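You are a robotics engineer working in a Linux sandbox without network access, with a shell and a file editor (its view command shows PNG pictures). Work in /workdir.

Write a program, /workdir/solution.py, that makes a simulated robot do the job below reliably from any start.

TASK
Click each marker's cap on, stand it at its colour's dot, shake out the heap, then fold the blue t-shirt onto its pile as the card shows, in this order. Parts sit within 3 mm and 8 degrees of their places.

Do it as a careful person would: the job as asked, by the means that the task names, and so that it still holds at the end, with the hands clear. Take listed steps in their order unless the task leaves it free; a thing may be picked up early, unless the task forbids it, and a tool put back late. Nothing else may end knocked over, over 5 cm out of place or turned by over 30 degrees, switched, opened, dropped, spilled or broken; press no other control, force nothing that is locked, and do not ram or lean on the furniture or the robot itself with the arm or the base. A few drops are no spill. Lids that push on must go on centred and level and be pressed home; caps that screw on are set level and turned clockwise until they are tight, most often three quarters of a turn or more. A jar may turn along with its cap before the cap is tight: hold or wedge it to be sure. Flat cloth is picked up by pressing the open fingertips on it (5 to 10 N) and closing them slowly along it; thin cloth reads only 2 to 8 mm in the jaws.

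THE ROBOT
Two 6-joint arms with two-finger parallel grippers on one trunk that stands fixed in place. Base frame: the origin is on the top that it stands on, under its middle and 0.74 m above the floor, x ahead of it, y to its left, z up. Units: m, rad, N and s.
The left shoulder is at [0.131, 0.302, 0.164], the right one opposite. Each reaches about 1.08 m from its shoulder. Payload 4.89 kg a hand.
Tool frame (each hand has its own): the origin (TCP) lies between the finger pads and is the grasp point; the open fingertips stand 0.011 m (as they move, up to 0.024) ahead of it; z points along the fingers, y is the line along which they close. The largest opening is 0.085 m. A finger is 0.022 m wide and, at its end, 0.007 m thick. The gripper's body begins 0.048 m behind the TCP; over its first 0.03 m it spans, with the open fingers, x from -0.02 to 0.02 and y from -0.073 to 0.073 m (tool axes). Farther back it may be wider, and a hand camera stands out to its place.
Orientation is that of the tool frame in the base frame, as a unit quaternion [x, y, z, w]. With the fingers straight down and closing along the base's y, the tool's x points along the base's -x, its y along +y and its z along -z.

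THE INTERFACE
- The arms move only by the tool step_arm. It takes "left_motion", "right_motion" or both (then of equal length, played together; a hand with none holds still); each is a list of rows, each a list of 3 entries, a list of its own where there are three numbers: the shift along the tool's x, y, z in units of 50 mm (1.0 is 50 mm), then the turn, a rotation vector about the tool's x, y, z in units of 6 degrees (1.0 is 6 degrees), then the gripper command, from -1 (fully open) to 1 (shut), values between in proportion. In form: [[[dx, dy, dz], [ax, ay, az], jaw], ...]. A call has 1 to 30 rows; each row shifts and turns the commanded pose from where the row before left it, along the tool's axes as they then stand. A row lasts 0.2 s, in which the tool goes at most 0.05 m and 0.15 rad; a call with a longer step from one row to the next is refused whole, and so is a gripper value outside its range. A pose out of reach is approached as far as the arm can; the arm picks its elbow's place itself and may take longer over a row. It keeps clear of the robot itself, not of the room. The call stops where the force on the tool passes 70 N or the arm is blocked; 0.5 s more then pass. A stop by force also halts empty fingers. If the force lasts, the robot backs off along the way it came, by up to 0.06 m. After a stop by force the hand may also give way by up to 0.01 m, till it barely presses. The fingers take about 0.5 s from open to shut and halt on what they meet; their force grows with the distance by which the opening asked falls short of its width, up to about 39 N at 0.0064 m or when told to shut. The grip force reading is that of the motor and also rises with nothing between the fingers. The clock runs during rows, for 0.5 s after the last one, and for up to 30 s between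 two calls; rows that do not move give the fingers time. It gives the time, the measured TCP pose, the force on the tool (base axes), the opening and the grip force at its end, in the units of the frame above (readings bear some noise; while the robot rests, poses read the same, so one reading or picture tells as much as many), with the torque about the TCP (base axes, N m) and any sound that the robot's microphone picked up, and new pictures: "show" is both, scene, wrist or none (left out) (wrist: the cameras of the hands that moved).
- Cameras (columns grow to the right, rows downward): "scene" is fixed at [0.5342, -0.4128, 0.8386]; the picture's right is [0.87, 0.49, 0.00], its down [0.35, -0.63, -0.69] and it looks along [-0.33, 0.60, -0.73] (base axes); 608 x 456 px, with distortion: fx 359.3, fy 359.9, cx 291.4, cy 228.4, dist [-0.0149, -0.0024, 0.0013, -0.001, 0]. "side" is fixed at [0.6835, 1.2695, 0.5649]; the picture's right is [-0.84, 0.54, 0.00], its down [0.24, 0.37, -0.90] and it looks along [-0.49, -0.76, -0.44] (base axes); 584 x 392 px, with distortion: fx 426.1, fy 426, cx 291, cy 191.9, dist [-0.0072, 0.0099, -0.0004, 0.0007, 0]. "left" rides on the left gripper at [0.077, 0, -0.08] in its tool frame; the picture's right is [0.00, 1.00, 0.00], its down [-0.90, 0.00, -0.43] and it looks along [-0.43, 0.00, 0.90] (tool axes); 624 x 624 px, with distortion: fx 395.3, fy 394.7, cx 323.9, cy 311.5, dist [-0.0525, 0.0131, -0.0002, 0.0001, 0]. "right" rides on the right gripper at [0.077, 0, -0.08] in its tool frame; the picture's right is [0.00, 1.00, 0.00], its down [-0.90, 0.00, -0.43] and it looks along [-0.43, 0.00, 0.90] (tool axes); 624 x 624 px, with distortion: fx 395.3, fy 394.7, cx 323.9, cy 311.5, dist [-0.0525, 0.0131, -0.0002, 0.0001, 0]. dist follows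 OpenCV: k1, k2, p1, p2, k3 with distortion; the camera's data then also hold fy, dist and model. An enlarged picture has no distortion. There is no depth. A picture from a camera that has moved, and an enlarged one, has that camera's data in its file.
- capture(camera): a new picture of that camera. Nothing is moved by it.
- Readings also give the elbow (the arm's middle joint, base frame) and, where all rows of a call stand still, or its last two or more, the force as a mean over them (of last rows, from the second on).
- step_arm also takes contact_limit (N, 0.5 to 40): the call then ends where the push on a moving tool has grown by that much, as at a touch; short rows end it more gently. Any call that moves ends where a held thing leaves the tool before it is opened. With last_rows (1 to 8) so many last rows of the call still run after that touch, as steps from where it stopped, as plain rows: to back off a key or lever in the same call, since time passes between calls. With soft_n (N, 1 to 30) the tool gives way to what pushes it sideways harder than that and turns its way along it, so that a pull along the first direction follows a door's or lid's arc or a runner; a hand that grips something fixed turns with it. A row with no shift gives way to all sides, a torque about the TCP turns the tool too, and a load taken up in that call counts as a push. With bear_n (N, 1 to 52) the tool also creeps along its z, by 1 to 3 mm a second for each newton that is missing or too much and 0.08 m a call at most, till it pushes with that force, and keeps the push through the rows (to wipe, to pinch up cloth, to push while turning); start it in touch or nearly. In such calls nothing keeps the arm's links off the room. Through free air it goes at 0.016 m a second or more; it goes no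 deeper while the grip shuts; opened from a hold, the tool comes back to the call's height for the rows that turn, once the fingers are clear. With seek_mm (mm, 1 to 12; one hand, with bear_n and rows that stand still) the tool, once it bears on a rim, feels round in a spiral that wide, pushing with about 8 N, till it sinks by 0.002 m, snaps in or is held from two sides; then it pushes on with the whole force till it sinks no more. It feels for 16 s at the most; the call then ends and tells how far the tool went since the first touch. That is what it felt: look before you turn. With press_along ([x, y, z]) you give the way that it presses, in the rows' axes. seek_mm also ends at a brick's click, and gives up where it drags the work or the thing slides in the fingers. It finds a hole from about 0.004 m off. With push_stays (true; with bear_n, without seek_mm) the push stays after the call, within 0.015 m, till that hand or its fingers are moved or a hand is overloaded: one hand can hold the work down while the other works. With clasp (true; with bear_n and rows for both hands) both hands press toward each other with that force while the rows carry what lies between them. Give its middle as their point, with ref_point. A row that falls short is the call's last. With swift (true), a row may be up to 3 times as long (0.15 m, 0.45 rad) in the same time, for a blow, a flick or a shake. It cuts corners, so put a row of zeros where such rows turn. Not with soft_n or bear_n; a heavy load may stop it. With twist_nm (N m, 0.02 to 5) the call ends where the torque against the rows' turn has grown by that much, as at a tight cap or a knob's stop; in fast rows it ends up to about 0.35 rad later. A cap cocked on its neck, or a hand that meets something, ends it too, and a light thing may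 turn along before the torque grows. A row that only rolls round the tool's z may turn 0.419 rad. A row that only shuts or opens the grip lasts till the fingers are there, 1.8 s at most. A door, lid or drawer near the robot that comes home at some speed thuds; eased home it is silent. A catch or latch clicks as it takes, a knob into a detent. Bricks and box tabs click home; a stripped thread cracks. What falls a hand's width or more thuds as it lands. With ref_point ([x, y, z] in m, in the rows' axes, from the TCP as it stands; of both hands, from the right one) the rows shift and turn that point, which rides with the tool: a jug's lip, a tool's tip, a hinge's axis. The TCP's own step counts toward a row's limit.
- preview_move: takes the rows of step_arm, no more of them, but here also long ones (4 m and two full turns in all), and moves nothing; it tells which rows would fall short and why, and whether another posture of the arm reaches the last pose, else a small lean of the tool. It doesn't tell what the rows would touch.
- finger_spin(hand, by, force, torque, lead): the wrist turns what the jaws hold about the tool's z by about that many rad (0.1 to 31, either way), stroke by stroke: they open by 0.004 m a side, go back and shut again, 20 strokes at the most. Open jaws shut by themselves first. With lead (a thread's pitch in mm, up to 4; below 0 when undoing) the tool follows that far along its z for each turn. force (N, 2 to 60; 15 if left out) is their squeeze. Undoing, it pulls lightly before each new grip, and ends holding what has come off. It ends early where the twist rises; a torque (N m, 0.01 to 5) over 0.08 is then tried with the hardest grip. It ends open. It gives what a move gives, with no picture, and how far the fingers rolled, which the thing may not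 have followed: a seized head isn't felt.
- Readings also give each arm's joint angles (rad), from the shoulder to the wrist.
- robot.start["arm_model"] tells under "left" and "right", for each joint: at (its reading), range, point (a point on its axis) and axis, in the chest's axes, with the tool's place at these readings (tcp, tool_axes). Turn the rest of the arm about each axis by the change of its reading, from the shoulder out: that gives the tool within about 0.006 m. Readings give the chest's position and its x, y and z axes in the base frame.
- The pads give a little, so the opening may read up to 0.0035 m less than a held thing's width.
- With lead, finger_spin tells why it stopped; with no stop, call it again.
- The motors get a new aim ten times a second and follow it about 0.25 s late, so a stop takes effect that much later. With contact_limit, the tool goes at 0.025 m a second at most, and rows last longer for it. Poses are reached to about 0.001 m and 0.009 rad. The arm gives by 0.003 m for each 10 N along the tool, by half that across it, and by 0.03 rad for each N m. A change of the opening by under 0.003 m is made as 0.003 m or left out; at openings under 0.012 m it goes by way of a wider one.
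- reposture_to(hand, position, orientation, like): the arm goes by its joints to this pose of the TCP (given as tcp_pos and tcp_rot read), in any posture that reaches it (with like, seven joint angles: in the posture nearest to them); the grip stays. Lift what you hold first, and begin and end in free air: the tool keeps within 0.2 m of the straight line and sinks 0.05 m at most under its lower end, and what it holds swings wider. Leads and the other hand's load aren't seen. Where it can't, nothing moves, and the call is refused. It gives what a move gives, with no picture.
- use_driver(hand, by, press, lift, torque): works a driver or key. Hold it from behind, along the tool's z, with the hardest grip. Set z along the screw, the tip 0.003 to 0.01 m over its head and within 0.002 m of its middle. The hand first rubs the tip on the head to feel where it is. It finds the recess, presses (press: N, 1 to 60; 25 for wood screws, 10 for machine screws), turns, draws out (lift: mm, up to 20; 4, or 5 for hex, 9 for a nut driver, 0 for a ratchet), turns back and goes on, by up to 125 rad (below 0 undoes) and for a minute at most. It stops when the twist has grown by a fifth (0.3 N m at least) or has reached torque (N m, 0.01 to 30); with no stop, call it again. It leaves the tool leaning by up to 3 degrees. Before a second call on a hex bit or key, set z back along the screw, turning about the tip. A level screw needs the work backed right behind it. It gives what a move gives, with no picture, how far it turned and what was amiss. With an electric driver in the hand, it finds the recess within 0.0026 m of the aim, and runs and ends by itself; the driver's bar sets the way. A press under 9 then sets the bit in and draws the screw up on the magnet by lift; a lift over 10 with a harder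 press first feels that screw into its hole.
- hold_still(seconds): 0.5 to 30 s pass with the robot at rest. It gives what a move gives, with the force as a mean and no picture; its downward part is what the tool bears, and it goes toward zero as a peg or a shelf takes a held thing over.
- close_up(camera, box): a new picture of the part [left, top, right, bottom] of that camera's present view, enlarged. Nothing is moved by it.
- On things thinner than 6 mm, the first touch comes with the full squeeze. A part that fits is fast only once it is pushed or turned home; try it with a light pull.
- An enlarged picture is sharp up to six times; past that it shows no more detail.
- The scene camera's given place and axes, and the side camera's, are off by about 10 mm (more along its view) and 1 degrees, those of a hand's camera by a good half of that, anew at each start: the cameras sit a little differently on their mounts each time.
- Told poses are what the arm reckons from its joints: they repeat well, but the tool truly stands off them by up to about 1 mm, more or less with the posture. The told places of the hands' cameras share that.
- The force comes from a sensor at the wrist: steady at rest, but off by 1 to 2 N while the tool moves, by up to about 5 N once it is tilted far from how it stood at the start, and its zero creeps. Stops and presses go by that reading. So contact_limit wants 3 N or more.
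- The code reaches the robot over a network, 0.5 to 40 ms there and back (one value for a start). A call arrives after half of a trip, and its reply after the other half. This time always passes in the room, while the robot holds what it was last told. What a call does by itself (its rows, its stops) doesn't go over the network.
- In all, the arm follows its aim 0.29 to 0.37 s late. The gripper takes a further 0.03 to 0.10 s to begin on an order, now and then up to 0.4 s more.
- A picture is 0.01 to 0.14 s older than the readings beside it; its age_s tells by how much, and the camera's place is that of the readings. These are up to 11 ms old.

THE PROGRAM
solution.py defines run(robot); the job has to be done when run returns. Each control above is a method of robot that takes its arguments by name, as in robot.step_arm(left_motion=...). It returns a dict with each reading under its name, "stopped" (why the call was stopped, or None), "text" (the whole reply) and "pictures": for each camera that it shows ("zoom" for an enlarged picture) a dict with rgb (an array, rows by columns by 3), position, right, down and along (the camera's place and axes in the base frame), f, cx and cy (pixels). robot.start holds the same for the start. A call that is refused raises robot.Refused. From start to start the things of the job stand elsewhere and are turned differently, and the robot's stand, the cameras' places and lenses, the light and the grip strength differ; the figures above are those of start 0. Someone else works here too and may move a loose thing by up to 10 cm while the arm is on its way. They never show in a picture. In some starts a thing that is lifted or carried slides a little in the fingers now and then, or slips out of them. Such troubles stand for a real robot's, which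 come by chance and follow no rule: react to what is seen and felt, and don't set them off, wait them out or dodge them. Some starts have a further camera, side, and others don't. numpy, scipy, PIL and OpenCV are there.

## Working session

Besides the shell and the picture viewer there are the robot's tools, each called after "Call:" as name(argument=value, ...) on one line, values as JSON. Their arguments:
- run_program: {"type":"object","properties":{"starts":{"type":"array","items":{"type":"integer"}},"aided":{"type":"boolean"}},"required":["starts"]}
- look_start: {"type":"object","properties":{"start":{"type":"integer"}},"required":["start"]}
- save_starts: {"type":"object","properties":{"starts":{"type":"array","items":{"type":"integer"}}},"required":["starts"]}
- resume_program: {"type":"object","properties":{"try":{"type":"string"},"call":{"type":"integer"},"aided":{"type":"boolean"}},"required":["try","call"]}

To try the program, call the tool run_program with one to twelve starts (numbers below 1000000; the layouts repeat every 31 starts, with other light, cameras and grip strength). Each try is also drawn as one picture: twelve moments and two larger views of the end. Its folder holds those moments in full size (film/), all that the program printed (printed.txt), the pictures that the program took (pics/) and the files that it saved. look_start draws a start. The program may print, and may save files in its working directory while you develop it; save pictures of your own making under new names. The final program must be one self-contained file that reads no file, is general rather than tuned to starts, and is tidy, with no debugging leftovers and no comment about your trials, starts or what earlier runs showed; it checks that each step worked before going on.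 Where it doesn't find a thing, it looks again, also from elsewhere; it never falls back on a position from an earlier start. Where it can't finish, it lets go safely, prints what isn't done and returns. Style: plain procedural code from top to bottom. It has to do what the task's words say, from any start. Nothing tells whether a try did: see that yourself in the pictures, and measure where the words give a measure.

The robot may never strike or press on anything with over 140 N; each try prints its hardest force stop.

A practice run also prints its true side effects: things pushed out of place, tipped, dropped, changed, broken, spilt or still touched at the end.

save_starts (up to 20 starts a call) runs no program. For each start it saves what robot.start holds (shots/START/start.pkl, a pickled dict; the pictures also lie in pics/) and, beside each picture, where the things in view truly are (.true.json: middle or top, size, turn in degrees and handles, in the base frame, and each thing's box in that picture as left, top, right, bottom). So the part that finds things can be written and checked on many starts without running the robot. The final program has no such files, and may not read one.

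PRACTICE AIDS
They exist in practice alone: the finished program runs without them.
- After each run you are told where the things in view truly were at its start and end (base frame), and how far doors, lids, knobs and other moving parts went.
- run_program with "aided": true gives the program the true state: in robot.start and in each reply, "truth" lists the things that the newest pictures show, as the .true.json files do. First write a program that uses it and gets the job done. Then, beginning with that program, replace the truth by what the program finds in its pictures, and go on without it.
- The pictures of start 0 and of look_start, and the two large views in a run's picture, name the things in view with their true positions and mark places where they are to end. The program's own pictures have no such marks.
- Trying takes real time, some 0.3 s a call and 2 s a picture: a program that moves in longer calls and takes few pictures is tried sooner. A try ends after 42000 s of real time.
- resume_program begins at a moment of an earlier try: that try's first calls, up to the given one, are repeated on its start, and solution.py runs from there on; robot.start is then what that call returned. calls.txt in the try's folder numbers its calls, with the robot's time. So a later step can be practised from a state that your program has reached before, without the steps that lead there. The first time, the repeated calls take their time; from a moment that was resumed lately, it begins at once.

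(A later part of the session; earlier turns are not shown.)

```bash
cd /workdir && cat src/shirt.py
```

```text
HALF_WIDTH, NECK, GRIP_LINE = 0.1, 0.476, 0.406
PILE, PILE_HALF = vec(0.35, 0.081, 0.05), np.array([0.122, 0.1075])


def inspect(z=0.003):
    """The shirt on the table, seen by both hands' cameras; None if it isn't there."""
    approach({"left": lookout("left", vec(0.31, 0.53, 0) + S["shift"], 0.62, (270, 300, 240, 330), rest()), "right": (*rest(), OPEN)})
    views = [glance("left")]
    approach({"left": ASIDE, "right": lookout("right", vec(0.31, 0.38, 0) + S["shift"], 0.48, (100, 120, 80, 140), ASIDE)})
    views.append(glance("right"))
    keep(S.get("tag", "table"), views)  #D
    return cloth_map(views, z)


def pile_view(z, distance, heading, tilt):
    middle = at(PILE + S["shift"] + S["pile moved"], z)
    approach({"left": ASIDE, "right": lookout("right", middle, distance, heading + np.array([0, 20, -20, 40]), ASIDE, (tilt, tilt + 10, tilt + 25))})
    return glance("right", False)


def inspect_pile(z):
    """The pile, and what lies on it, from straight above."""
    views = [pile_view(PILE[2], 0.40, 120, 15)]
    keep("pile" if z > 0.05 else "bare", views)  #D
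    m = cloth_map(views, z, (-np.inf, boxes()[0, 1, 1] + 0.03))
    if m is None:
        raise Stuck("the pile isn't found")
    return m


def find_pile():
    """The pile's middle, the way in which its collars point and where its print lies."""
    m = inspect_pile(0.047)
    (x, y), _, angle = cv2.minAreaRect((m["points"] * 1000).astype(np.float32))
    S["pile"], S["print"] = vec(x / 1000, y / 1000, (135 + (angle + 45) % 90) * DEG), find_print(m)
    S["pile moved"] = at(S["pile"] - PILE - S["shift"], 0)
    print("pile", S["pile moved"], S["pile"][2] / DEG, _, in_shirt(S["pile"], S["print"]))  #D


def pile_top():
    """A grid of points on the top of the pile, in rows from its folds to its collars."""
    views = [pile_view(0.06, 0.33, heading, tilt) for heading, tilt in [(105, 25), (135, 8), (180, 25)]]
    keep("stereo", views)  #D
    grid = on_shirt(S["pile"], *np.mgrid[-0.10:0.10:0.001, -0.08:0.08:0.001])
    return grid + relief(views, grid)[..., None] * Z


def ways(lie):
    """The directions up the shirt and to its right."""
    return flat(lie[2]), flat(lie[2] - math.pi / 2)


def on_table(spot):
    return np.minimum(spot, at(S["table"][1] - 0.012, 0))


def edge_at(m, point, way, depth=0.007):
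    """The spot so deep inside the shirt's outline on a line through the point, on the side to which the way leads."""
    points = at(point, 0) + np.arange(-0.06, 0.06, 0.001)[:, None] * way
    inside = np.flatnonzero(read(m, "outside", points) < 0)
    return points[inside.max(initial=0)] - depth * way


def corner_at(m, point, way, within):
    """The point of the shirt near this one that lies farthest along a way."""
    near = m["points"][np.linalg.norm(m["points"] - point[:2], axis=1) < within]
    if not len(near):
        raise Stuck("the shirt's corner isn't where it should be")
    return at(near[(near @ way[:2]).argmax()], 0)


def end_hold(m, end):
    """A spot just inside this end of the shirt, and the way out from it."""
    out = unit(end - at(m["points"][np.linalg.norm(m["points"] - end[:2], axis=1) < 0.035].mean(0), 0) + 1e-4 * X)
    return on_table(end - 0.008 * out), out


def hem_hold(m, lie, side):
    up, out = ways(lie)[0], side * ways(lie)[1]
    return on_table(edge_at(m, corner_at(m, on_shirt(lie, 0, 0.17 * side), out - up, 0.1) + 0.016 * up, out))


def cuff_hold(m, lie, side, u):
    """A spot on the cuff, so far up the shirt, and the way out from it."""
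    out = on_shirt((0, 0, lie[2]), -0.575, 0.818 * side)
    return on_table(edge_at(m, on_shirt(lie, u, side * (0.21 + 0.7 * (u - 0.268))), out)), out


def sleeve_hold(m, lie, side):
    """A spot on the sleeve's upper edge, from which the opposite hem corner hangs lowest, and the way out from it."""
    out = on_shirt((0, 0, lie[2]), 0.84, 0.54 * side)
    return on_table(edge_at(m, on_shirt(lie, 0.385, 0.2 * side), out, 0.01)), out


def clear_of_shoulder(spots):
    """The shift along the table that brings these spots out from under the left shoulder."""
    return max(0.0, *(0.3 - spot[0] for spot in spots)) * X + 0.05 * Z


def hanging_length():
    """How far the shirt hangs down from the left hand."""
    top = tip_of("left")
    approach({"right": lookout("right", at(top, 0.3), 0.5, (90, 75, 105), None, (80, 70, 60))})
    v = glance("right")
    keep("hang", [v])  #D
    heights, across = np.arange(top[2] - 0.15, 0.03, -0.004), unit(np.cross(top - v["place"], Z))
    grid = at(top, 0) + heights[:, None, None] * Z + np.arange(-0.16, 0.16, 0.004)[:, None] * across
    labels, count = ndimage.label(ndimage.binary_opening(is_blue(warp(v, grid)) & (warp(v, grid, v["hidden"]) == 0), iterations=2))
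    if not count:
        raise Stuck("the shirt doesn't hang from the hand")
    return top[2] - heights[(labels == 1 + np.bincount(labels.ravel())[1:].argmax()).any(1)].min()


def over_the_edge(span, z):
    edge, y = S["table"][1, 0], max(0.24, 0.26 + S["shift"][1])
    return {"right": vec(edge + 0.04, y, z), "left": vec(edge + 0.02, y + span, z)}


def shake_out(spot, out):
    """Shakes the shirt from this spot, takes its lowest corner with the right hand, shakes it between both and draws it onto the table."""
    edge, dy = S["table"][1, 0], max(S["shift"][1], 0)
    tail, way = vec(edge - 0.125, 0.30 + dy, 0), flat(110 * DEG)
    free = spot + (clear_of_shoulder([spot]) if spot[1] < 0.65 else 0.05 * Z)
    approach({"right": (*rest(), OPEN)})
    follow(pinch({"left": [spot, free, at(free, 0.3), at((free + tail) / 2 + 0.07 * X, 0.6), at(tail + 0.07 * way, 0.66)]}, {"left": out}, 0.03))
    S["lifted"] = True
    for _ in range(2):
        shake(["left"], 0.10, 3)
        length = hanging_length()
        if length > 0.42:
            break
    drawn = min(0.40, length - 0.05)
    follow(plan({"left": [at(tail, length + 0.02), at(tail + 0.10 * way, length - 0.06), at(tail + drawn * way, length + 0.07 - drawn)]}))
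    approach({"right": lookout("right", tail + 0.08 * way, 0.35, (90, 110, 70))})
    views = [glance("right")]
    keep("tail", views)  #D
    m = cloth_map(views, 0.005)
    if m is None:
        raise Stuck("the shirt's lower end isn't seen")
    spot, out = end_hold(m, corner_at(m, vec(1.35, tail[1], 0), -way, 1))
    span = 0.075 + 0.69 * np.linalg.norm((tip_of("left") - spot)[:2]) + 0.9 * tip_of("left")[2]
    slack = over_the_edge(span - 0.04, 0.37)
    pinch({"right": [spot, at(spot, 0.22), slack["right"]]}, {"right": out})
    follow(plan({h: [at(tip_of(h), max(0.22, tip_of(h)[2] + 0.05)), slack[h]] for h in HANDS}))
    if follow(plan({h: [p] for h, p in over_the_edge(span, 0.37).items()}), step=0.004, contact_limit=3)["stopped"]:
        span = np.linalg.norm(tip_of("left") - tip_of("right")) - 0.015
        follow(plan({h: [p] for h, p in over_the_edge(span, 0.37).items()}))
    print("length", length, "span", span, force("left"), force("right"))  #D
    shake(HANDS, 0.09, 2)
    end = vec(edge - 0.18 + 0.27 * dy, 0.29 + 0.8 * dy, 0)
    rights = [over_the_edge(span, 0.14)["right"], at(end + 0.10 * X, 0.07), at(end, 0.012)]
    follow(plan({"right": rights, "left": [r + span * flat(angle * DEG) for r, angle in zip(rights, (93, 113, 134 + 45 * dy))]}))
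    release(0.03, HANDS)


def best_lie():
    """Where the spread shirt fits best between the board, the left arm's foot and the table's edges."""
    edge = outline([1, -1])[0]

    def space(lie):
        points = on_shirt(lie, *edge.T)
        (x, y), near = S["table"][1] - points[:, :2].max(0), points[:, 1].min() - boxes()[0, 1, 1]
        foot = np.hypot(points[:, 0] - ARM_BASE[0], points[:, 1] + ARM_BASE[1]).min() - 0.075
        return min(foot, (x + 0.035) / 2, (y + 0.07) / 3, near - 0.005, 0.015) - 0.01 * lie[1]

    return max((vec(S["table"][1, 0] - 0.008 - 0.17 * math.sin(angle * DEG), y, angle * DEG) for angle in range(92, 108, 2) for y in np.arange(0.24, 0.42, 0.01)), key=space)


def spread(m, lie, side):
    """Lifts the shirt by the hem corner and the sleeve of this side, shakes it and draws it flat over the table's front edge.
    Taken by its outer side, the shirt is turned over."""
    goal = best_lie()
    up, out = ways(goal)
    (cuff, off_cuff), hem = cuff_hold(m, lie, side, 0.345), hem_hold(m, lie, side)
    front, end, armpit = over_the_edge(0, 0.37)["right"] + 0.025 * Y, on_shirt(goal, 0.014, -0.16), on_shirt(lie, *HALF_SHIRT[2] * [1, side])
    span, angle = min(np.linalg.norm(hem - armpit) + np.linalg.norm(cuff - armpit), 0.373), goal[2] / DEG
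    free = {h: spot + clear_of_shoulder([(hem + cuff) / 2]) for h, spot in [("right", hem), ("left", cuff)]}
    tracks = {h: [spot, free[h], at(free[h] + 0.03 * X, 0.22)] for h, spot in [("right", hem), ("left", cuff)]}
    for point, along, slope, down in [(front, 93, 90, 0), (at(front, 0.14), 95, 90, 0), (at(end + 0.33 * out + 0.025 * Y, 0.10), angle, 60, 0),
                                      (at(end + 0.2 * out + 0.015 * Y, 0.06), angle, 25, 0), (at(end + 0.06 * out, 0.035), angle, 8, 0.55), (at(end, 0.007), angle, 0, 1)]:
        ahead = (0.11 * down - 0.02) * (math.sin(slope * DEG) * Z - math.cos(slope * DEG) * out)
        tracks["right"].append(np.r_[point, along - lie[2] / DEG])
        tracks["left"].append(np.r_[point + (span - 0.012 * down) * unit(0.35 * flat(along * DEG) + ahead), along - lie[2] / DEG + 35 * (side + down)])
    tracks = {h: stroked(track, -0.03 * out) for h, track in tracks.items()}
    legs = pinch(tracks, {"right": side * ways(lie)[1], "left": off_cuff})
    follow(legs[:3])
    shake(HANDS, 0.09, 2)
    lay(legs[3:], 0.048)


def smooth(m, lie):
    """Draws hem corners and shoulders that lie short of their places outward, which takes the pleats out."""
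    up, right = ways(lie)
    for side in (1, -1):
        hem, seam, shoulder = np.maximum(read(m, "outside", on_shirt(lie, [0, 0.03, 0.455], np.array([0.14, 0.17, 0.115]) * side)), 0)
        shifts = {"right": seam * side * right - hem * up, "left": 1.1 * shoulder * up}
        ends = {"right": on_table(on_shirt(lie, 0.022, 0.01 + 0.128 * side)), "left": on_table(on_shirt(lie, 0.425, 0.115 * side))}
        if max(hem, seam, shoulder) > 0.008:
            slide({h: (ends[h] - shifts[h], shifts[h], side * right) for h in HANDS})


def find_heap():
    """A spot by which to lift the shirt from the shelf beside the table, and the way out from it."""
    looks = [(vec(x, 0.95, -0.04) + S["shift"], heading) for x, heading in [(0.02, 200), (0.2, 160), (-0.1, 240)]]
    for _ in range(5):
        target, heading = looks.pop(0)
        approach({"left": lookout("left", target, 0.38, (heading, heading + 30, heading - 30), rest()), "right": (*rest(), OPEN)})
        views = [glance("left")]
        keep("heap", views)  #D
        m = cloth_map(views, -0.03, (S["table"][1, 1], np.inf))
        if m and np.linalg.norm(m["points"].mean(0) - target[:2]) < 0.06:
            out = flat(S["dice"].uniform(188, 197) * DEG)
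            return at(edge_at(m, at(m["points"].mean(0), 0) + 0.09 * out, out, 0.008), -0.04), out
        looks.insert(0 if m else len(looks), (at(m["points"].mean(0), -0.04) if m else target, heading))
    raise Stuck("the shirt isn't found")


def any_hold(m, heading):
    """A spot by which to lift the shirt, and the way out from it: its end toward the heading if it lies on the table,
    else its fold on the pile, else the heap's edge."""
    points = m["points"] if m else np.zeros((0, 2))
    clear = np.linalg.norm(points - ARM_BASE[:2] * [1, -1], axis=1) > 0.24
    free = points[clear & (points[:, 1] > boxes()[0, 1, 1] + 0.035) & (points < S["table"][1] - 0.01).all(1)]
    if len(free) * CELL ** 2 > 0.003:
        return end_hold(m, at(free[(free @ flat(S["dice"].normal(heading, 15) * DEG)[:2]).argmax()], 0))
    if S.get("lifted"):
        top = pile_top().reshape(-1, 3)
        covered = top[top[:, 2] > PILE[2] + 0.005]
        if len(covered) > 0.12 * len(top):
            corner = covered[(covered @ flat(S["pile"][2] - S["dice"].normal(135, 20) * DEG)).argmax()]
            return at(corner, PILE[2] + 0.008), -ways(S["pile"])[0]
    return find_heap()


def fold_side(m, lie, side):
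    """Folds this side of the shirt, with its sleeve, onto the back; the inner side comes first. Gives the new map and lie."""
    up, out = ways(lie)[0], side * ways(lie)[1]
    (cuff, off_cuff), tracks = cuff_hold(m, lie, side, 0.33), {}
    for hand, spot, crease, turn, pull, stroke in [("right", hem_hold(m, lie, side), HALF_WIDTH - 0.004, 0, -0.004, -out),
                                                   ("left", cuff, HALF_WIDTH + 0.004, 70 * side, 0.008, off_cuff - 2 * (off_cuff @ out) * out)]:
        flap = side * in_shirt(lie, spot)[1] - crease
        arc = [np.r_[spot - across * flap * out + pull * up + (0.007 * across + high * flap) * Z, turn * across / 2] for across, high in [(1, 0.85), (2, 0)]]
        tracks[hand] = [spot] + stroked(arc, 0.03 * stroke)
    legs = pinch(tracks, {"right": out, "left": off_cuff})
    if not attempt(lay, legs, 0.025):
        release(0.03, HANDS)
    S["tag"] = "one" if side < 0 else "strip"  #D
    m = inspect(0.005)
    if m is None:
        raise Stuck("the shirt isn't on the table")
    lie, misses = refine(m, lie, np.clip(outline([1, -1])[0], [-1, -HALF_WIDTH], [1, HALF_WIDTH if side > 0 else 1]))
    print("check", side, lie, f"{agreement(misses, 0.008):.2f} {agreement(misses, 0.015):.2f} {np.nanmin(misses):.3f} {np.nanmax(misses):.3f}")  #D
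    if agreement(misses, 0.015) < 0.75 + 0.05 * side or np.nanmin(misses) < -0.02:
        raise Stuck("a side's fold isn't straight")
    return m, lie


def look_at_collar(lie):
    """Where the middle of the strip is at the level of its neck, as seen by the hands that hold up its hem."""
    views = sorted((glance(h, False) for h in HANDS), key=lambda v: abs(in_shirt(lie, v["place"])[1]))
    keep("dragged", views)  #D
    m = cloth_map(views, 0.005, (boxes()[0, 1, 1] + 0.005, np.inf))
    seen, miss = find_collar(m, lie) if m else (lie, 1)
    print("collar", in_shirt(lie, on_shirt(seen, NECK, 0)), seen[2] / DEG, miss, TRUTH[0] and in_shirt(lie, TRUTH[0]["neck"]))  #D
    if miss > 0.004:
        raise Stuck("the collar isn't seen")
    lie = np.r_[on_shirt((*on_shirt(seen, NECK, 0)[:2], lie[2]), -NECK, 0)[:2], lie[2]]
    sides = [in_shirt(lie, edge_at(m, on_shirt(lie, 0.425, s * HALF_WIDTH), s * ways(lie)[1], 0))[1] for s in (-1, 1)]
    print("sides", sides)  #D
    return on_shirt(lie, NECK, np.mean(sides) * (abs(np.ptp(sides) / 2 - HALF_WIDTH) < 0.012))


def fold_hem(m, lie):
    """Draws the strip by its hem corners till its upper half lies across the pile, where both hands reach it, and folds the hem up to the collar.
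    It halts on the way to look at the collar against the table. Gives the shirt's lie."""
    (up, out), pile, sides = ways(lie), S["pile"], {"right": -1, "left": 1}
    closing = {h: unit(s * out - up) for h, s in sides.items()}
    spots = {h: corner_at(m, on_shirt(lie, 0, s * HALF_WIDTH), closing[h], 0.06) - 0.012 * closing[h] for h, s in sides.items()}
    skew, across = (spots["left"] - spots["right"]) @ up / 2, {h: in_shirt(lie, spot)[1] for h, spot in spots.items()}

    def lie_at(neck, angle):
        return np.r_[(neck - NECK * flat(angle))[:2], angle]

    def tracks(now, turned, steps):
        return {h: [np.r_[on_shirt(now, u + s * skew * math.cos(2 * yaw * DEG), across[h], z), turned - s * (yaw - steps[0][2])] for u, z, yaw in steps]
                for h, s in sides.items()}

    halt, top = lie_at(on_shirt(pile, 0, 0.235), pile[2] - 88 * DEG), [(0.14, 0.205, 18), (0.27, 0.235, 45)]
    first = tracks(halt, (halt[2] - lie[2]) / DEG, [(0.35, 0.115, 0), (0.035, 0.12, 0), *top, (0.27, 0.075, 90), (0.27, 0.15, 90), (0.27, 0.075, 90)])
    follow(pinch({h: [spot, at(spot - 0.02 * up, 0.07)] + first[h] for h, spot in spots.items()}, closing, 0.03, 4)[:5], 0.035)
    neck, hem = look_at_collar(halt), on_shirt(halt, 0.035, 0)
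    way, reach = unit(neck - hem), (np.linalg.norm(neck - hem) + 0.447) / 2
    drawn = lie_at(neck - way * (in_shirt(pile, neck)[1] - 0.073) / (way @ ways(pile)[1]), math.atan2(way[1], way[0]))
    if abs(in_shirt(pile, on_shirt(drawn, NECK, 0))[0]) > 0.035:
        raise Stuck("the shirt would miss the pile")
    back = tracks(halt, 0, [*top[::-1], (0.035, 0.12, 0)])
    over = tracks(drawn, (drawn[2] - halt[2]) / DEG, [top[1], *top, (0.37, 0.15, 80), (GRIP_LINE + 0.015, 0.075, 90)])
    farther = np.r_[on_shirt(drawn, NECK - reach, 0) - hem, 0]
    lay(plan({h: stroked(back[h][1:] + [back[h][-1] + farther] + over[h][1:], 0.016 * (ways(drawn)[0] + s * ways(drawn)[1])) for h, s in sides.items()}), 0.03)
    inspect_pile(0.062)  #D
    print("neck off", TRUTH[0] and np.array(in_shirt(drawn, TRUTH[0]["neck"])) - [NECK, 0], drawn[2] / DEG, reach, skew, across)  #D
    return drawn


def turn_onto_pile(lie):
    """Lifts the folded shirt by hem and shoulders together, turns it and lays it face up on the pile, its collar over the others."""
    up, pile, tracks = ways(lie)[0], S["pile"], {}
    turn = (pile[2] - math.pi - lie[2]) / DEG
    for hand, w in (("left", 0.078), ("right", -0.078)):
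        spot = on_shirt(lie, GRIP_LINE + 0.042, -w, PILE[2] + 0.001)
        turning = np.r_[on_shirt(pile, -0.07, -0.05, 0.30) + w * flat(lie[2] + (90 + turn / 2) * DEG), turn / 2]
        laying = [np.r_[on_shirt(pile, u, w, PILE[2] + z), turn] for u, z in [(-0.135, 0.24), (-0.135, 0.183), (-0.078, 0.157), (0.001, 0.096), (0.061, 0.021)]]
        tracks[hand] = [spot, at(spot - 0.11 * up, 0.17), at(spot - 0.16 * up, 0.29), turning] + stroked(laying, V["stroke"][0] * ways(pile)[0] + V["stroke"][1] * Z)
    FILM.update(HANDS)  #D
    legs = pinch(tracks, {h: up for h in HANDS}, 0.084, 8)
    follow(legs[:4], 0.035)
    truth("hang")  #D
    lay(legs[4:], 0.025, V["stroke"][2])
    FILM.clear()  #D


def pat_down(spot):
    """Presses a bulge on the pile flat."""
    hover, down = plan({"right": [spot + 0.05 * Z, at(spot, PILE[2] + 0.006)]}, {"right": ways(S["pile"])[0]})
    approach({"right": (*hover[0]["right"], 0.025)})
    press(down[-1], 0.025, 8)
    release(0.025, ["right"])


def check_pile():
    """Pats bulges down, and makes sure that the shirt covers the pile squarely and smoothly, with its print and collar on top."""
    m = inspect_pile(0.062)
    shown, beyond = find_print(m), (np.abs(in_shirt(S["pile"], m["points"])).max(1) - PILE_HALF).max()
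    u, w = in_shirt(S["pile"], m["points"])  #D
    print("on pile", np.array([u.min(), u.max(), w.min(), w.max()]), shown is not None and shown - S["print"])  #D
    oblique()  #D
    if shown is None or np.abs(shown - S["print"]).max() > 0.025 or beyond > 0.02:
        raise Stuck("the shirt doesn't lie face up and square on the pile")
    for pats in (3, 2, 1, 0):
        top = pile_top()
        heights, level = top[..., 2], np.median(top[..., 2])
        print("heights", level, heights.max(), np.unravel_index(heights.argmax(), heights.shape), "low", np.percentile(heights[:-25], 3), "collar", heights[-20:, 50:-50].mean())  #D
        if heights.max() - level < 0.0135 or not pats:
            break
        pat_down(top[heights == heights.max()][0])
    inspect_pile(0.062)  #D
    if np.percentile(heights[:-25], 3) < PILE[2] or heights.max() - level > 0.02 or heights[-20:, 50:-50].mean() > level:
        raise Stuck("the shirt doesn't lie smoothly on the pile")


def put_shirt_down():
    """Drapes a shirt that is still in hand on the free part of the table."""
    hand = next((h for h in HANDS if S["jaw"][h] == 1 and opening(h) > LAYER / 2 and tip_of(h)[2] > 0.07), None)
    release(0.03, [h for h in HANDS if h != hand])
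    if hand:
        middle = vec(S["table"][1, 0] - 0.15, 0.33 + 0.7 * max(S["shift"][1], 0), 0)
        end = middle + (0.3 if hand == "left" else 0.03) * flat(105 * DEG)
        attempt(approach, {"right": (*rest(), OPEN)} if hand == "left" else {"left": ASIDE})
        for z in (0.58, 0.48, 0.38, 0.25):
            if attempt(lambda: go(*sum(plan({hand: [at(tip_of(hand), max(tip_of(hand)[2], z - 0.15)), at(middle, z), at(end, 0.06)]}), []))):
                return
        travel(hand, at(middle, 0.2), pose(hand)[1])


def flatness(m):
    """The shirt's lie, the share of its outline that is where it belongs if it lies spread face down, and the widest miss."""
    edge, out = outline([1, -1])
    lie, misses = match(m, edge, out)
    misses = misses[~np.isnan(misses) & (on_shirt(lie, *edge.T)[:, :2] < S["table"][1] + 0.015).all(1)]
    face_down = find_print(m) is None and abs(lie[2] / DEG - 100) < 15
    return lie, face_down * (np.abs(misses) < 0.01).sum() / max(len(misses), 100), misses.max(initial=0)


def lately(done, *steps):
    """The last of the steps that were done, as far back as they were of these kinds."""
    return list(itertools.takewhile(lambda step: step in steps, done[::-1]))


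def next_steps(m, done):
    """The steps that would bring the shirt on, the best first, from how it lies and from what was done; each comes with what it has to know."""
    if m:
        lie, share, widest = flatness(m)
        print("open", lie, best_lie(), f"{share:.2f} print {9.0 * (find_print(m) is not None)}", *[f"| {s} {l[2] / DEG:.0f} {agreement(e, 0.013):.2f}" for s in (1, -1) for l, e in [match(m, *side_piece(s))]])  #D
        if share > max(0.85, 0.91 - 0.01 * done.count(spread)):
            yield fold, m, lie
        if share > 0.58 + 0.15 * len(lately(done, smooth)) and widest < 0.07:
            yield smooth, m, lie
        for side in (1, -1) * (lately(done, spread, smooth, fold).count(spread) < 5):
            lie, misses = match(m, *side_piece(side))
            if agreement(misses, 0.013) > 0.73 - 0.05 * side and 77 < lie[2] / DEG < 116:
                yield spread, m, lie, side
        lie, misses, side = max(((*match(m, *side_piece(side), range(0, 360, 5)), side) for side in (1, -1)), key=lambda found: agreement(found[1], 0.013))
        print("any", side, lie, agreement(misses, 0.013))  #D
        if agreement(misses, 0.013) > 0.75:
            yield shake_out, *sleeve_hold(m, lie, side)


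def fold(m, lie):
    for side in (-1, 1):
        m, lie = fold_side(m, lie, side)
    neck, miss = find_collar(m, lie)
    if miss < 0.0028 and abs(in_shirt(lie, on_shirt(neck, NECK, 0))[1]) > 0.018:
        raise Stuck("the collar isn't in the middle")
    find_pile()
    turn_onto_pile(fold_hem(m, lie))
    check_pile()


def fold_shirt():
    """Shakes the heap out, spreads the shirt and folds it; after each step it looks at what the shirt needs next.
    A step that has left the shirt as it was isn't tried again."""
    find_pile()
    m, done, in_vain, began = None, [], [], S["last"]["time"]
    while S["last"]["time"] < began + V["time"] and len(in_vain) < 12:
        try:
            before, m = m, inspect() if in_vain else None
            if bool(m) != bool(before) or m and (m["body"] ^ before["body"]).sum() * CELL ** 2 > 0.0015:
                in_vain = []
            untried = (found for found in next_steps(m, done) if found[0] not in in_vain)
            step, *facts = next(untried, None) or (shake_out, *any_hold(m, 295 if done[-1:] == [shake_out] else 50))
            done, in_vain = done + [step], in_vain + [step]
            S["tag"] = {shake_out: "diag", spread: "flat", smooth: "flatter", fold: "x"}[step]  #D
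            step(*facts)
            if step is fold:
                return
        except Stuck as trouble:
            print(f"Setback: {trouble}.")
            failed(trouble)  #D
            S["tag"] = "stuck"  #D
            in_vain.append(None)
            attempt(put_shirt_down)
            attempt(release, 0.04, HANDS)
    raise Stuck("the shirt isn't folded")
```

```bash
cd /workdir && cat src/cloth.py src/see.py
```

```text
FILM = set()  #D
LAYER = 0.0008
LEANS = np.array([(heading, tilt) for heading in range(0, 360, 20) for tilt in (-30, -15, 0, 15, 30, 45, 58)], float)


def fingers_at(point, R, width=0.0):
    """The tool's place at which the lowest edge of the fingertips is at the point."""
    return np.array(point, float) - R[..., 2] * tip_ahead(width) + R[..., 0] * 0.011 * np.clip(R[..., 2:, 0] / 0.25, -1, 1)


def tip_of(hand):
    p, R = pose(hand)
    return p - fingers_at(np.zeros(3), R, opening(hand))


def lean_of(hand):
    R = pose(hand)[1]
    return np.array([math.atan2(-R[0, 1], R[1, 1]) / DEG + 180, math.asin(R[2, 0]) / DEG])


def options(hand, point, leans, sway):
    """The poses with these leans that bring the fingertips to the point and leave the arm room."""
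    R = sway @ Rot.from_euler("ZY", leans * [1, -1], degrees=True).as_matrix() @ tool()
    p = fingers_at(point, R)
    roll, margin, spheres = arm(hand, p, R)
    table = {"p": p, "R": R, "roll": roll, "spheres": spheres, "free": gaps(margin, spheres), "lean": leans}
    return {key: column[table["free"] > 0.003] for key, column in table.items()}


def cramp(gap):
    return (np.maximum(0.03 - gap, 0) / 0.012) ** 4


def plan(given, closing=None, slant=0.0, spacing=0.09):
    """Legs of tool poses that take each hand's fingertips along its track, with room for both arms. A track's points are (x, y, z)
    or (x, y, z, degrees by which the hand has turned). The hands go on from where they are; or, given the ways in which their fingers
    should close at the second point, they begin at the first."""
    tracks = {h: np.array([np.r_[point, 0][:4] for point in [tip_of(h)] * (closing is None) + list(t)]) for h, t in given.items()}
    lengths = np.max([np.linalg.norm(np.diff(t, axis=0) * [1, 1, 1, 0.002], axis=1) for t in tracks.values()], axis=0)
    marks = np.r_[0, np.cumsum(np.maximum(np.ceil(lengths / spacing), 1))].astype(int)
    points = {h: np.transpose([np.interp(np.arange(marks[-1] + 1), marks, column) for column in t.T]) for h, t in tracks.items()}
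    stages, total = [], 0
    for k in range(marks[-1] + 1):
        stage, cost = {}, {}
        for hand in HANDS:
            if hand not in tracks or (k == 0 and closing is None):
                p, R = pose(hand)
                roll, _, spheres = arm(hand, p[None], R[None])
                stage[hand] = {"p": p[None], "R": R[None], "roll": roll, "spheres": spheres, "free": np.ones(1), "lean": lean_of(hand)[None], "turned": 0}
            else:
                first = lean_of(hand)[0] if closing is None else math.atan2(closing[hand][1], closing[hand][0]) / DEG + 90
                sway = spin(np.cross(Z, closing[hand]), slant) if closing and k <= marks[1] else np.eye(3)
                stage[hand] = options(hand, points[hand][k, :3], LEANS + [first + points[hand][k, 3], 0], sway) | {"turned": points[hand][k, 3]}
            if not len(stage[hand]["p"]):
                raise Stuck("an arm can't reach the shirt")
            cost[hand] = cramp(stage[hand]["free"]) + 0.3 * (stage[hand]["lean"][:, 1] / 30) ** 2
            if hand in tracks and k > 0:
                cost[hand] = cost[hand] + 8 * np.sin((stage[hand]["lean"][:, 0] - first - points[hand][k, 3]) * DEG) ** 2
            if k == marks[1] and hand in (closing or ()):
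                cost[hand] = cost[hand] + 2 * (stage[hand]["lean"][:, 1] / 30) ** 2 + 20 * np.cross(stage[hand]["R"][:, :, 1], closing[hand])[:, 2] ** 2
        gap = np.array([apart(spheres, stage["right"]["spheres"]) for spheres in stage["left"]["spheres"]])
        here = cost["left"][:, None] + cost["right"] + cramp(gap) + 1e6 * (gap < 0.003) * (k > 0 or closing is not None)
        for hand in HANDS * (k > 0):
            now, before = stage[hand], stages[-1][hand]
            change = np.abs((now["lean"] - before["lean"][:, None] - [now["turned"] - before["turned"], 0] + 180) % 360 - 180) / [20, 15]
            jump = (change.max(-1) > 1.6) | (np.abs(now["roll"] - before["roll"][:, None]) > 2)
            ways = total[:, None, :] + (2 * (change ** 2).sum(-1) + 1e6 * jump)[:, :, None]
            now["from"], total = ways.argmin(0).T, ways.min(0).T
        total = total + here
        stages.append(stage)
    i, j = np.unravel_index(total.argmin(), total.shape)
    poses = []
    for stage in stages[::-1]:
        poses.insert(0, {h: (stage[h]["p"][n], stage[h]["R"][n]) for h, n in zip(HANDS, (i, j))})
        if "from" in stage["left"]:
            j = stage["right"]["from"][i, j]
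            i = stage["left"]["from"][j, i]
    between = [arm(h, *stacked([q for a, b in zip(poses, poses[1:]) for q in line(a[h], b[h], 3)]))[2] for h in HANDS]
    if spacing > 0.04 and (total.min() >= 1e6 or apart(*between).min() < 0.003):
        return plan(given, closing, slant, 0.03)
    if total.min() >= 1e6:
        raise Stuck("the arms have no room for a move with the shirt")
    S["plan cost"] = total.min()  #D
    return [[{h: stop[h] for h in tracks} for stop in poses[a:b]] for a, b in zip(np.r_[0, marks[:-1] + 1], marks + 1)][closing is None:]


def follow(legs, step=0.048, **kw):
    """Plays planned legs with the shirt in hand."""
    reply = go(*sum(legs, []), step=step, **kw)
    if any(opening(h) < LAYER for h in legs[0][0]):
        raise Stuck("the shirt slipped out of the fingers")
    return reply


def stroked(track, stroke):
    """The track with two more points: to stroke the edge flat once it is let go, and to rise from it."""
    end = np.r_[track[-1], 0][:4]
    return list(track) + [end + np.r_[stroke, 0], end + np.r_[stroke + 0.07 * Z, 0]]


def lay(legs, step, width=0.028):
    """Carries the shirt along all but the last two legs, opens the fingers and goes on along those."""
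    *carry, stroke, rise = legs
    follow(carry, step)
    film("over", FILM)  #D
    opened = {h: (0.7 * p + 0.3 * stroke[-1][h][0], R, width) for h, (p, R) in carry[-1][-1].items()}
    go(opened | {"rows": 3}, stroke[-1] | {"step": 0.012}, *rise)


def press(poses, width, push):
    """Lowers the open fingertips to these poses and presses them on the cloth."""
    go(*({h: (p + 0.011 / R[2, 2] * R[:, 2] + above * Z, R, width) for h, (p, R) in poses.items()} | {"step": step} for above, step in [(0.016, 0.035), (0, 0.009)]))
    unloaded, short = {h: force(h) for h in poses}, list(poses)
    for _ in range(3):
        go({h: pose(h) for h in short} | {"rows": 3}, bear_n=push)
        print("press", *[f"{h[0]} {(unloaded[h] - force(h)) @ pose(h)[1][:, 2]:.1f} {tip_of(h)[2]:.4f}" for h in short])  #D
        short = [h for h in short if (unloaded[h] - force(h)) @ pose(h)[1][:, 2] < 0.55 * push]
        if not short:
            break


def slide(moves):
    """Presses on the cloth and draws it along the table; each hand has its spot, its shift and the way along which its fingers stand."""
    hover, down, _ = plan({h: [spot + 0.07 * Z, spot, spot + shift] for h, (spot, shift, _) in moves.items()}, {h: way for h, (_, _, way) in moves.items()})
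    approach({h: (p, R, 0.02) for h, (p, R) in hover[0].items()})
    press(down[-1], 0.02, 7)
    go({h: (pose(h)[0] + shift, pose(h)[1]) for h, (_, shift, _) in moves.items()}, step=0.008, bear_n=7)
    say("slide " + " ".join(f"{h[0]}{lean_of(h).round()} {moves[h][1][:2]}" for h in moves))  #D
    release(0.02, moves)


def gather(poses, width):
    """Presses the fingertips on the cloth and closes them along it."""
    press(poses, width, 10)
    go(*({h: (*pose(h), gap) for h in poses} for gap in np.r_[np.linspace(width, 0.015, 4)[1:], 0, 0]), bear_n=10)


def sweep_up(poses, width, closing):
    """Pins a thick edge with the inner fingers while the outer ones skim along and sweep it up; for that the hands lean more as they close."""
    def closed_to(gap, above=0.0):
        lean, stop = min(0.0098 / (gap + 0.007), 0.27), {}
        for hand, (p, R) in poses.items():
            out = closing[hand]
            tips = p - fingers_at(np.zeros(3), R) - (width - gap) / 2 * out + (above + (gap / 2 + 0.007) * lean) * Z
            R = spin(np.cross(Z, out), lean + R[2, 1] * np.sign(R[:, 1] @ out)) @ R
            stop[hand] = fingers_at(tips, R, gap), R, gap * (gap > 0.01)
        return stop

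    go(closed_to(width, 0.025), closed_to(width) | {"step": 0.009})
    say("on")  #D
    film("on", FILM & set(closing))  #D
    go(*map(closed_to, np.r_[np.linspace(width, 0.015, 8)[1:], 0.007, 0.007]), bear_n=10)
    film("took", FILM & set(closing))  #D


def pinch(tracks, closing, width=0.028, layers=2):
    """Pinches so many layers at the cloth's edge, at the first point of each hand's track, and farther in if it gets too few.
    The fingers close along the given ways out of the cloth. Gives the legs that are planned from there on."""
    hover, down, *legs = plan({h: [t[0] + 0.07 * Z] + t for h, t in tracks.items()}, closing, (layers > 2) * layers / 60)
    approach({h: (p, R, width) for h, (p, R) in hover[0].items()})
    for farther in (0, 0.004, 0.009):
        poses = {h: (down[-1][h][0] - farther * out, down[-1][h][1]) for h, out in closing.items()}
        if farther:
            release(0.02, closing)
        if layers > 4:
            sweep_up(poses, width, closing)
        else:
            gather(poses, width + farther)
        say("pinch " + " ".join(f"{h[0]}{lean_of(h).round()}" for h in tracks) + f" cost {S['plan cost']:.0f}")  #D
        closing = {h: out for h, out in closing.items() if opening(h) < (0.65 * layers + 0.4) * LAYER}
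        if not closing:
            return legs
    raise Stuck("the fingers didn't get hold of the shirt")


def release(width, hands):
    go({h: (*pose(h), width) for h in hands} | {"rows": 3}, {h: (pose(h)[0] + 0.05 * (tip_of(h)[2] < 0.12) * Z, pose(h)[1]) for h in hands} | {"step": 0.026})


def shake(hands, size, n):
    now = {h: pose(h) for h in hands}
    follow([[{h: (p - Z * down, R) for h, (p, R) in now.items()} for down in [size, 0] * n + [0, 0]]], step=0.14, swift=True)


CELL = 0.002
CORNER, CELLS = np.array([-0.3, -0.35]), (500, 800)
HALF_SHIRT = np.array([(0, 0), (0, 0.17), (0.28, 0.175), (0.268, 0.21), (0.359, 0.274), (0.438, 0.152), (0.473, 0.074), (0.486, 0.06), (0.476, 0)])


def hidden_in(v, pile):
    """Where in the picture the robot, or the pile, hides what lies on the table."""
    hidden = np.zeros(v["rgb"].shape[:2], np.uint8)
    for hand, side in zip(HANDS, (-1, 1)):
        foot = np.array([at(ARM_BASE * side, z) * [side, 1, 1] for z in (0.03, 0.1, 0.17)])
        for centres, radii in [(arm(hand, *pose(hand))[2], ARM_RADII), hand_balls(*pose(hand), opening(hand)), (foot, np.full(3, 0.072))]:
            for pixel, depth, radius in zip(project(v, centres), (centres - v["place"]) @ v["axes"][:, 2], radii):
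                if depth > 1.5 * radius and np.abs(pixel).max() < 2000:
                    cv2.circle(hidden, pixel.astype(int).tolist(), int(6 + 1.12 * v["lens"][0, 0] * radius / depth), 1, -1)
    corners = np.array(list(itertools.product(*(boxes()[4] + [[-0.012], [0.012]]).T)))
    if pile and ((corners - v["place"]) @ v["axes"][:, 2]).min() > 0.02:
        cv2.fillConvexPoly(hidden, cv2.convexHull(project(v, corners).astype(np.int32)), 1)
    return hidden


def glance(hand, pile=True):
    v = snap(hand)
    return dict(v, hidden=hidden_in(v, pile))


def is_blue(rgb):
    a, b = chroma(cv2.GaussianBlur(rgb, (0, 0), 0.8))
    return (b > 0.10) & (b - a > 0.28) & (a < 0.02) & (rgb.max(-1) > 20)


def cloth_map(views, z, limits=(-np.inf, np.inf)):
    """The shirt as seen from above at the level z, within limits in y: which cells are seen, and how far each lies outside its outline."""
    grid = np.dstack([*(CORNER[:, None, None] + CELL * np.indices(CELLS)), np.full(CELLS, z)])
    rgb, seen = np.zeros((*CELLS, 3), np.uint8), np.zeros(CELLS, bool)
    for v in views:
        new = warp(v, grid, 255 - 255 * v["hidden"]) == 255
        rgb[new & ~seen], seen = warp(v, grid)[new & ~seen], seen | new
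    distance, nearest = ndimage.distance_transform_edt(~seen, return_indices=True)
    blue = is_blue(rgb[tuple(nearest)]) & (distance < 0.03 / CELL) & (limits[0] < grid[..., 1]) & (grid[..., 1] < limits[1])
    labels, count = ndimage.label(ndimage.binary_opening(ndimage.binary_fill_holes(ndimage.binary_closing(blue, iterations=2))))
    areas = ndimage.sum(seen, labels, range(1, count + 1)) * CELL ** 2
    if not count or areas.max() < 0.004:
        return None
    body = labels == 1 + areas.argmax()
    outside = np.where(body, 0.5 - ndimage.distance_transform_edt(body), ndimage.distance_transform_edt(~body) - 0.5) * CELL
    return {"rgb": rgb, "seen": seen, "body": body & seen, "outside": outside, "points": CORNER + CELL * np.argwhere(body & seen)}


def read(m, layer, points):
    return ndimage.map_coordinates(m[layer].astype(np.float32, copy=False), ((np.asarray(points)[..., :2] - CORNER) / CELL).T, order=1, mode="nearest")


def on_shirt(lie, u, w, z=0.0):
    """The point that lies u up from the middle of the hem and w to its right, for a shirt that lies at (x, y, angle)."""
    return at(lie, z) + np.multiply.outer(u, flat(lie[2])) + np.multiply.outer(w, flat(lie[2] - math.pi / 2))


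def in_shirt(lie, points):
    offset = np.asarray(points)[..., :2] - lie[:2]
    return offset @ flat(lie[2])[:2], offset @ flat(lie[2] - math.pi / 2)[:2]


def outline(sides):
    """Points (u, w) along these sides of the flat shirt, a centimetre apart, and the way out from each."""
    legs = [(np.linspace(a, b, math.ceil(np.linalg.norm(b - a) / 0.01), endpoint=False), unit((b - a)[::-1] * [-1, 1])) for a, b in zip(HALF_SHIRT, HALF_SHIRT[1:])]
    edge, out = np.vstack([points for points, _ in legs]), np.vstack([np.tile(way, (len(points), 1)) for points, way in legs])
    return np.vstack([edge * [1, s] for s in sides]), np.vstack([out * [1, s] for s in sides])


def refine(m, lie, edge):
    """The lie near this one at which the edge best follows the shirt's outline, and the misses at those of its points that are seen."""
    seen = read(m, "seen", on_shirt(lie, *edge.T)) > 0.5
    fit = least_squares(lambda x: read(m, "outside", on_shirt(x, *edge[seen].T)), lie, x_scale=[1, 1, 4], diff_step=1e-3, loss="cauchy", f_scale=0.005, max_nfev=30)
    return fit.x, np.where(seen, read(m, "outside", on_shirt(fit.x, *edge.T)), np.nan)


def match(m, edge, out, angles=range(75, 130, 5)):
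    """The lie, anywhere and at about one of these angles, at which the edge best follows the shirt's outline, and its misses."""
    low, high = ((m["points"].min(0) - 0.05 - CORNER) / CELL).astype(int).clip(0), ((m["points"].max(0) + 0.05 - CORNER) / CELL).astype(int)
    signs = np.where(m["body"], 1.0, -1.0 * m["seen"])[low[0]:high[0]:2, low[1]:high[1]:2].astype(np.float32)
    middle, best = edge.mean(0), (-np.inf,)
    for angle in np.array(angles) * DEG:
        kernel = np.zeros((181, 181), np.float32)
        for offset in (-0.03, -0.016, -0.006, 0.006, 0.016):
            cells = np.round(on_shirt((0, 0, angle), *(edge - middle + offset * out).T)[:, :2] / (2 * CELL)).astype(int) + 90
            np.add.at(kernel, tuple(cells.T), 1 if offset < 0 else -1.5)
        scores = cv2.filter2D(np.pad(signs, 1, constant_values=-1), -1, kernel, borderType=cv2.BORDER_REPLICATE)[1:-1, 1:-1]
        place = CORNER + CELL * (low + 2 * np.array(np.unravel_index(scores.argmax(), scores.shape)))
        best = max(best, (scores.max(), np.r_[on_shirt((*place, angle), *-middle)[:2], angle]), key=lambda b: b[0])
    return refine(m, best[1], edge)


def agreement(misses, within):
    """The share of an edge that lies so near the outline, where unseen points count half."""
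    unseen = np.isnan(misses)
    return ((np.abs(misses[~unseen]) < within).sum() + 0.5 * unseen.sum()) / len(misses)


def side_piece(side):
    """The outline from the hem to the shoulder, in which the armpit counts threefold."""
    edge, out = outline([side])
    counts = (np.abs(edge[:, 1]) > 0.1) * (edge[:, 0] > 0.02) * (1 + 2 * (np.linalg.norm(np.abs(edge) - HALF_SHIRT[2], axis=1) < 0.045))
    return np.repeat(edge, counts, axis=0), np.repeat(out, counts, axis=0)


def find_print(m):
    """The middle of the yellow and red print on the shirt's front; None if it doesn't show."""
    a, b = chroma(m["rgb"])
    cells = np.argwhere(m["body"] & (m["outside"] < -0.008) & (b - a < np.median((b - a)[m["body"]]) - 0.7))
    return CORNER + CELL * cells.mean(0) if len(cells) * CELL ** 2 > 0.0004 else None


def relief(views, grid):
    """The cloth's height over a millimetre grid: the level at which the views agree best on its grain."""
    grains, levels, scores = [], np.arange(0.03, 0.125, 0.001), []
    for v in views:
        light = np.log(v["rgb"].sum(-1, dtype=np.float32) + 20)
        grain = cv2.GaussianBlur(light, (0, 0), 0.8) - cv2.GaussianBlur(light, (0, 0), 3)
        grains.append(grain / np.sqrt(cv2.GaussianBlur(grain ** 2, (0, 0), 4) + 1e-6) * (1 - v["hidden"]))
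    for z in levels:
        laid = np.array([warp(v, grid + z * Z, grain) for v, grain in zip(views, grains)])
        scores.append(cv2.GaussianBlur(laid.sum(0) ** 2 - (laid ** 2).sum(0), (0, 0), 5))
    heights = ndimage.median_filter(levels[ndimage.gaussian_filter1d(scores, 1, axis=0).argmax(0)], 11)
    patches = ndimage.label(ndimage.morphological_gradient(heights, 3) < 0.0045)[0]
    stray = (patches == 0) | (np.bincount(patches.ravel())[patches] < 900)
    return heights[tuple(ndimage.distance_transform_edt(stray, return_indices=True)[1])]


def find_collar(m, lie):
    """The lie near this one at which the shirt's neck follows the outline, and how well it does."""
    edge, out = outline([1, -1])
    neck = np.abs(edge[:, 1]) < 0.085
    edge, neck = edge[neck & (edge[:, 0] > 0.4)], on_shirt(lie, 0.476, 0)
    best = (np.inf,)
    for angle in lie[2] + np.arange(-14, 15, 2) * DEG:
        origins = on_shirt((*neck[:2], angle), *np.meshgrid(np.arange(-0.06, 0.061, 0.003) - 0.476, np.arange(-0.04, 0.041, 0.003))).reshape(-1, 1, 3)
        misses = read(m, "outside", (origins + on_shirt((0, 0, angle), *edge.T)).reshape(-1, 3)).reshape(len(origins), -1)
        scores = np.minimum(np.abs(misses), 0.01).mean(1) + 0.002 * (angle - lie[2]) ** 2
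        best = min(best, (scores.min(), np.r_[origins[scores.argmin(), 0, :2], angle]), key=lambda b: b[0])
    return best[1], best[0]
```

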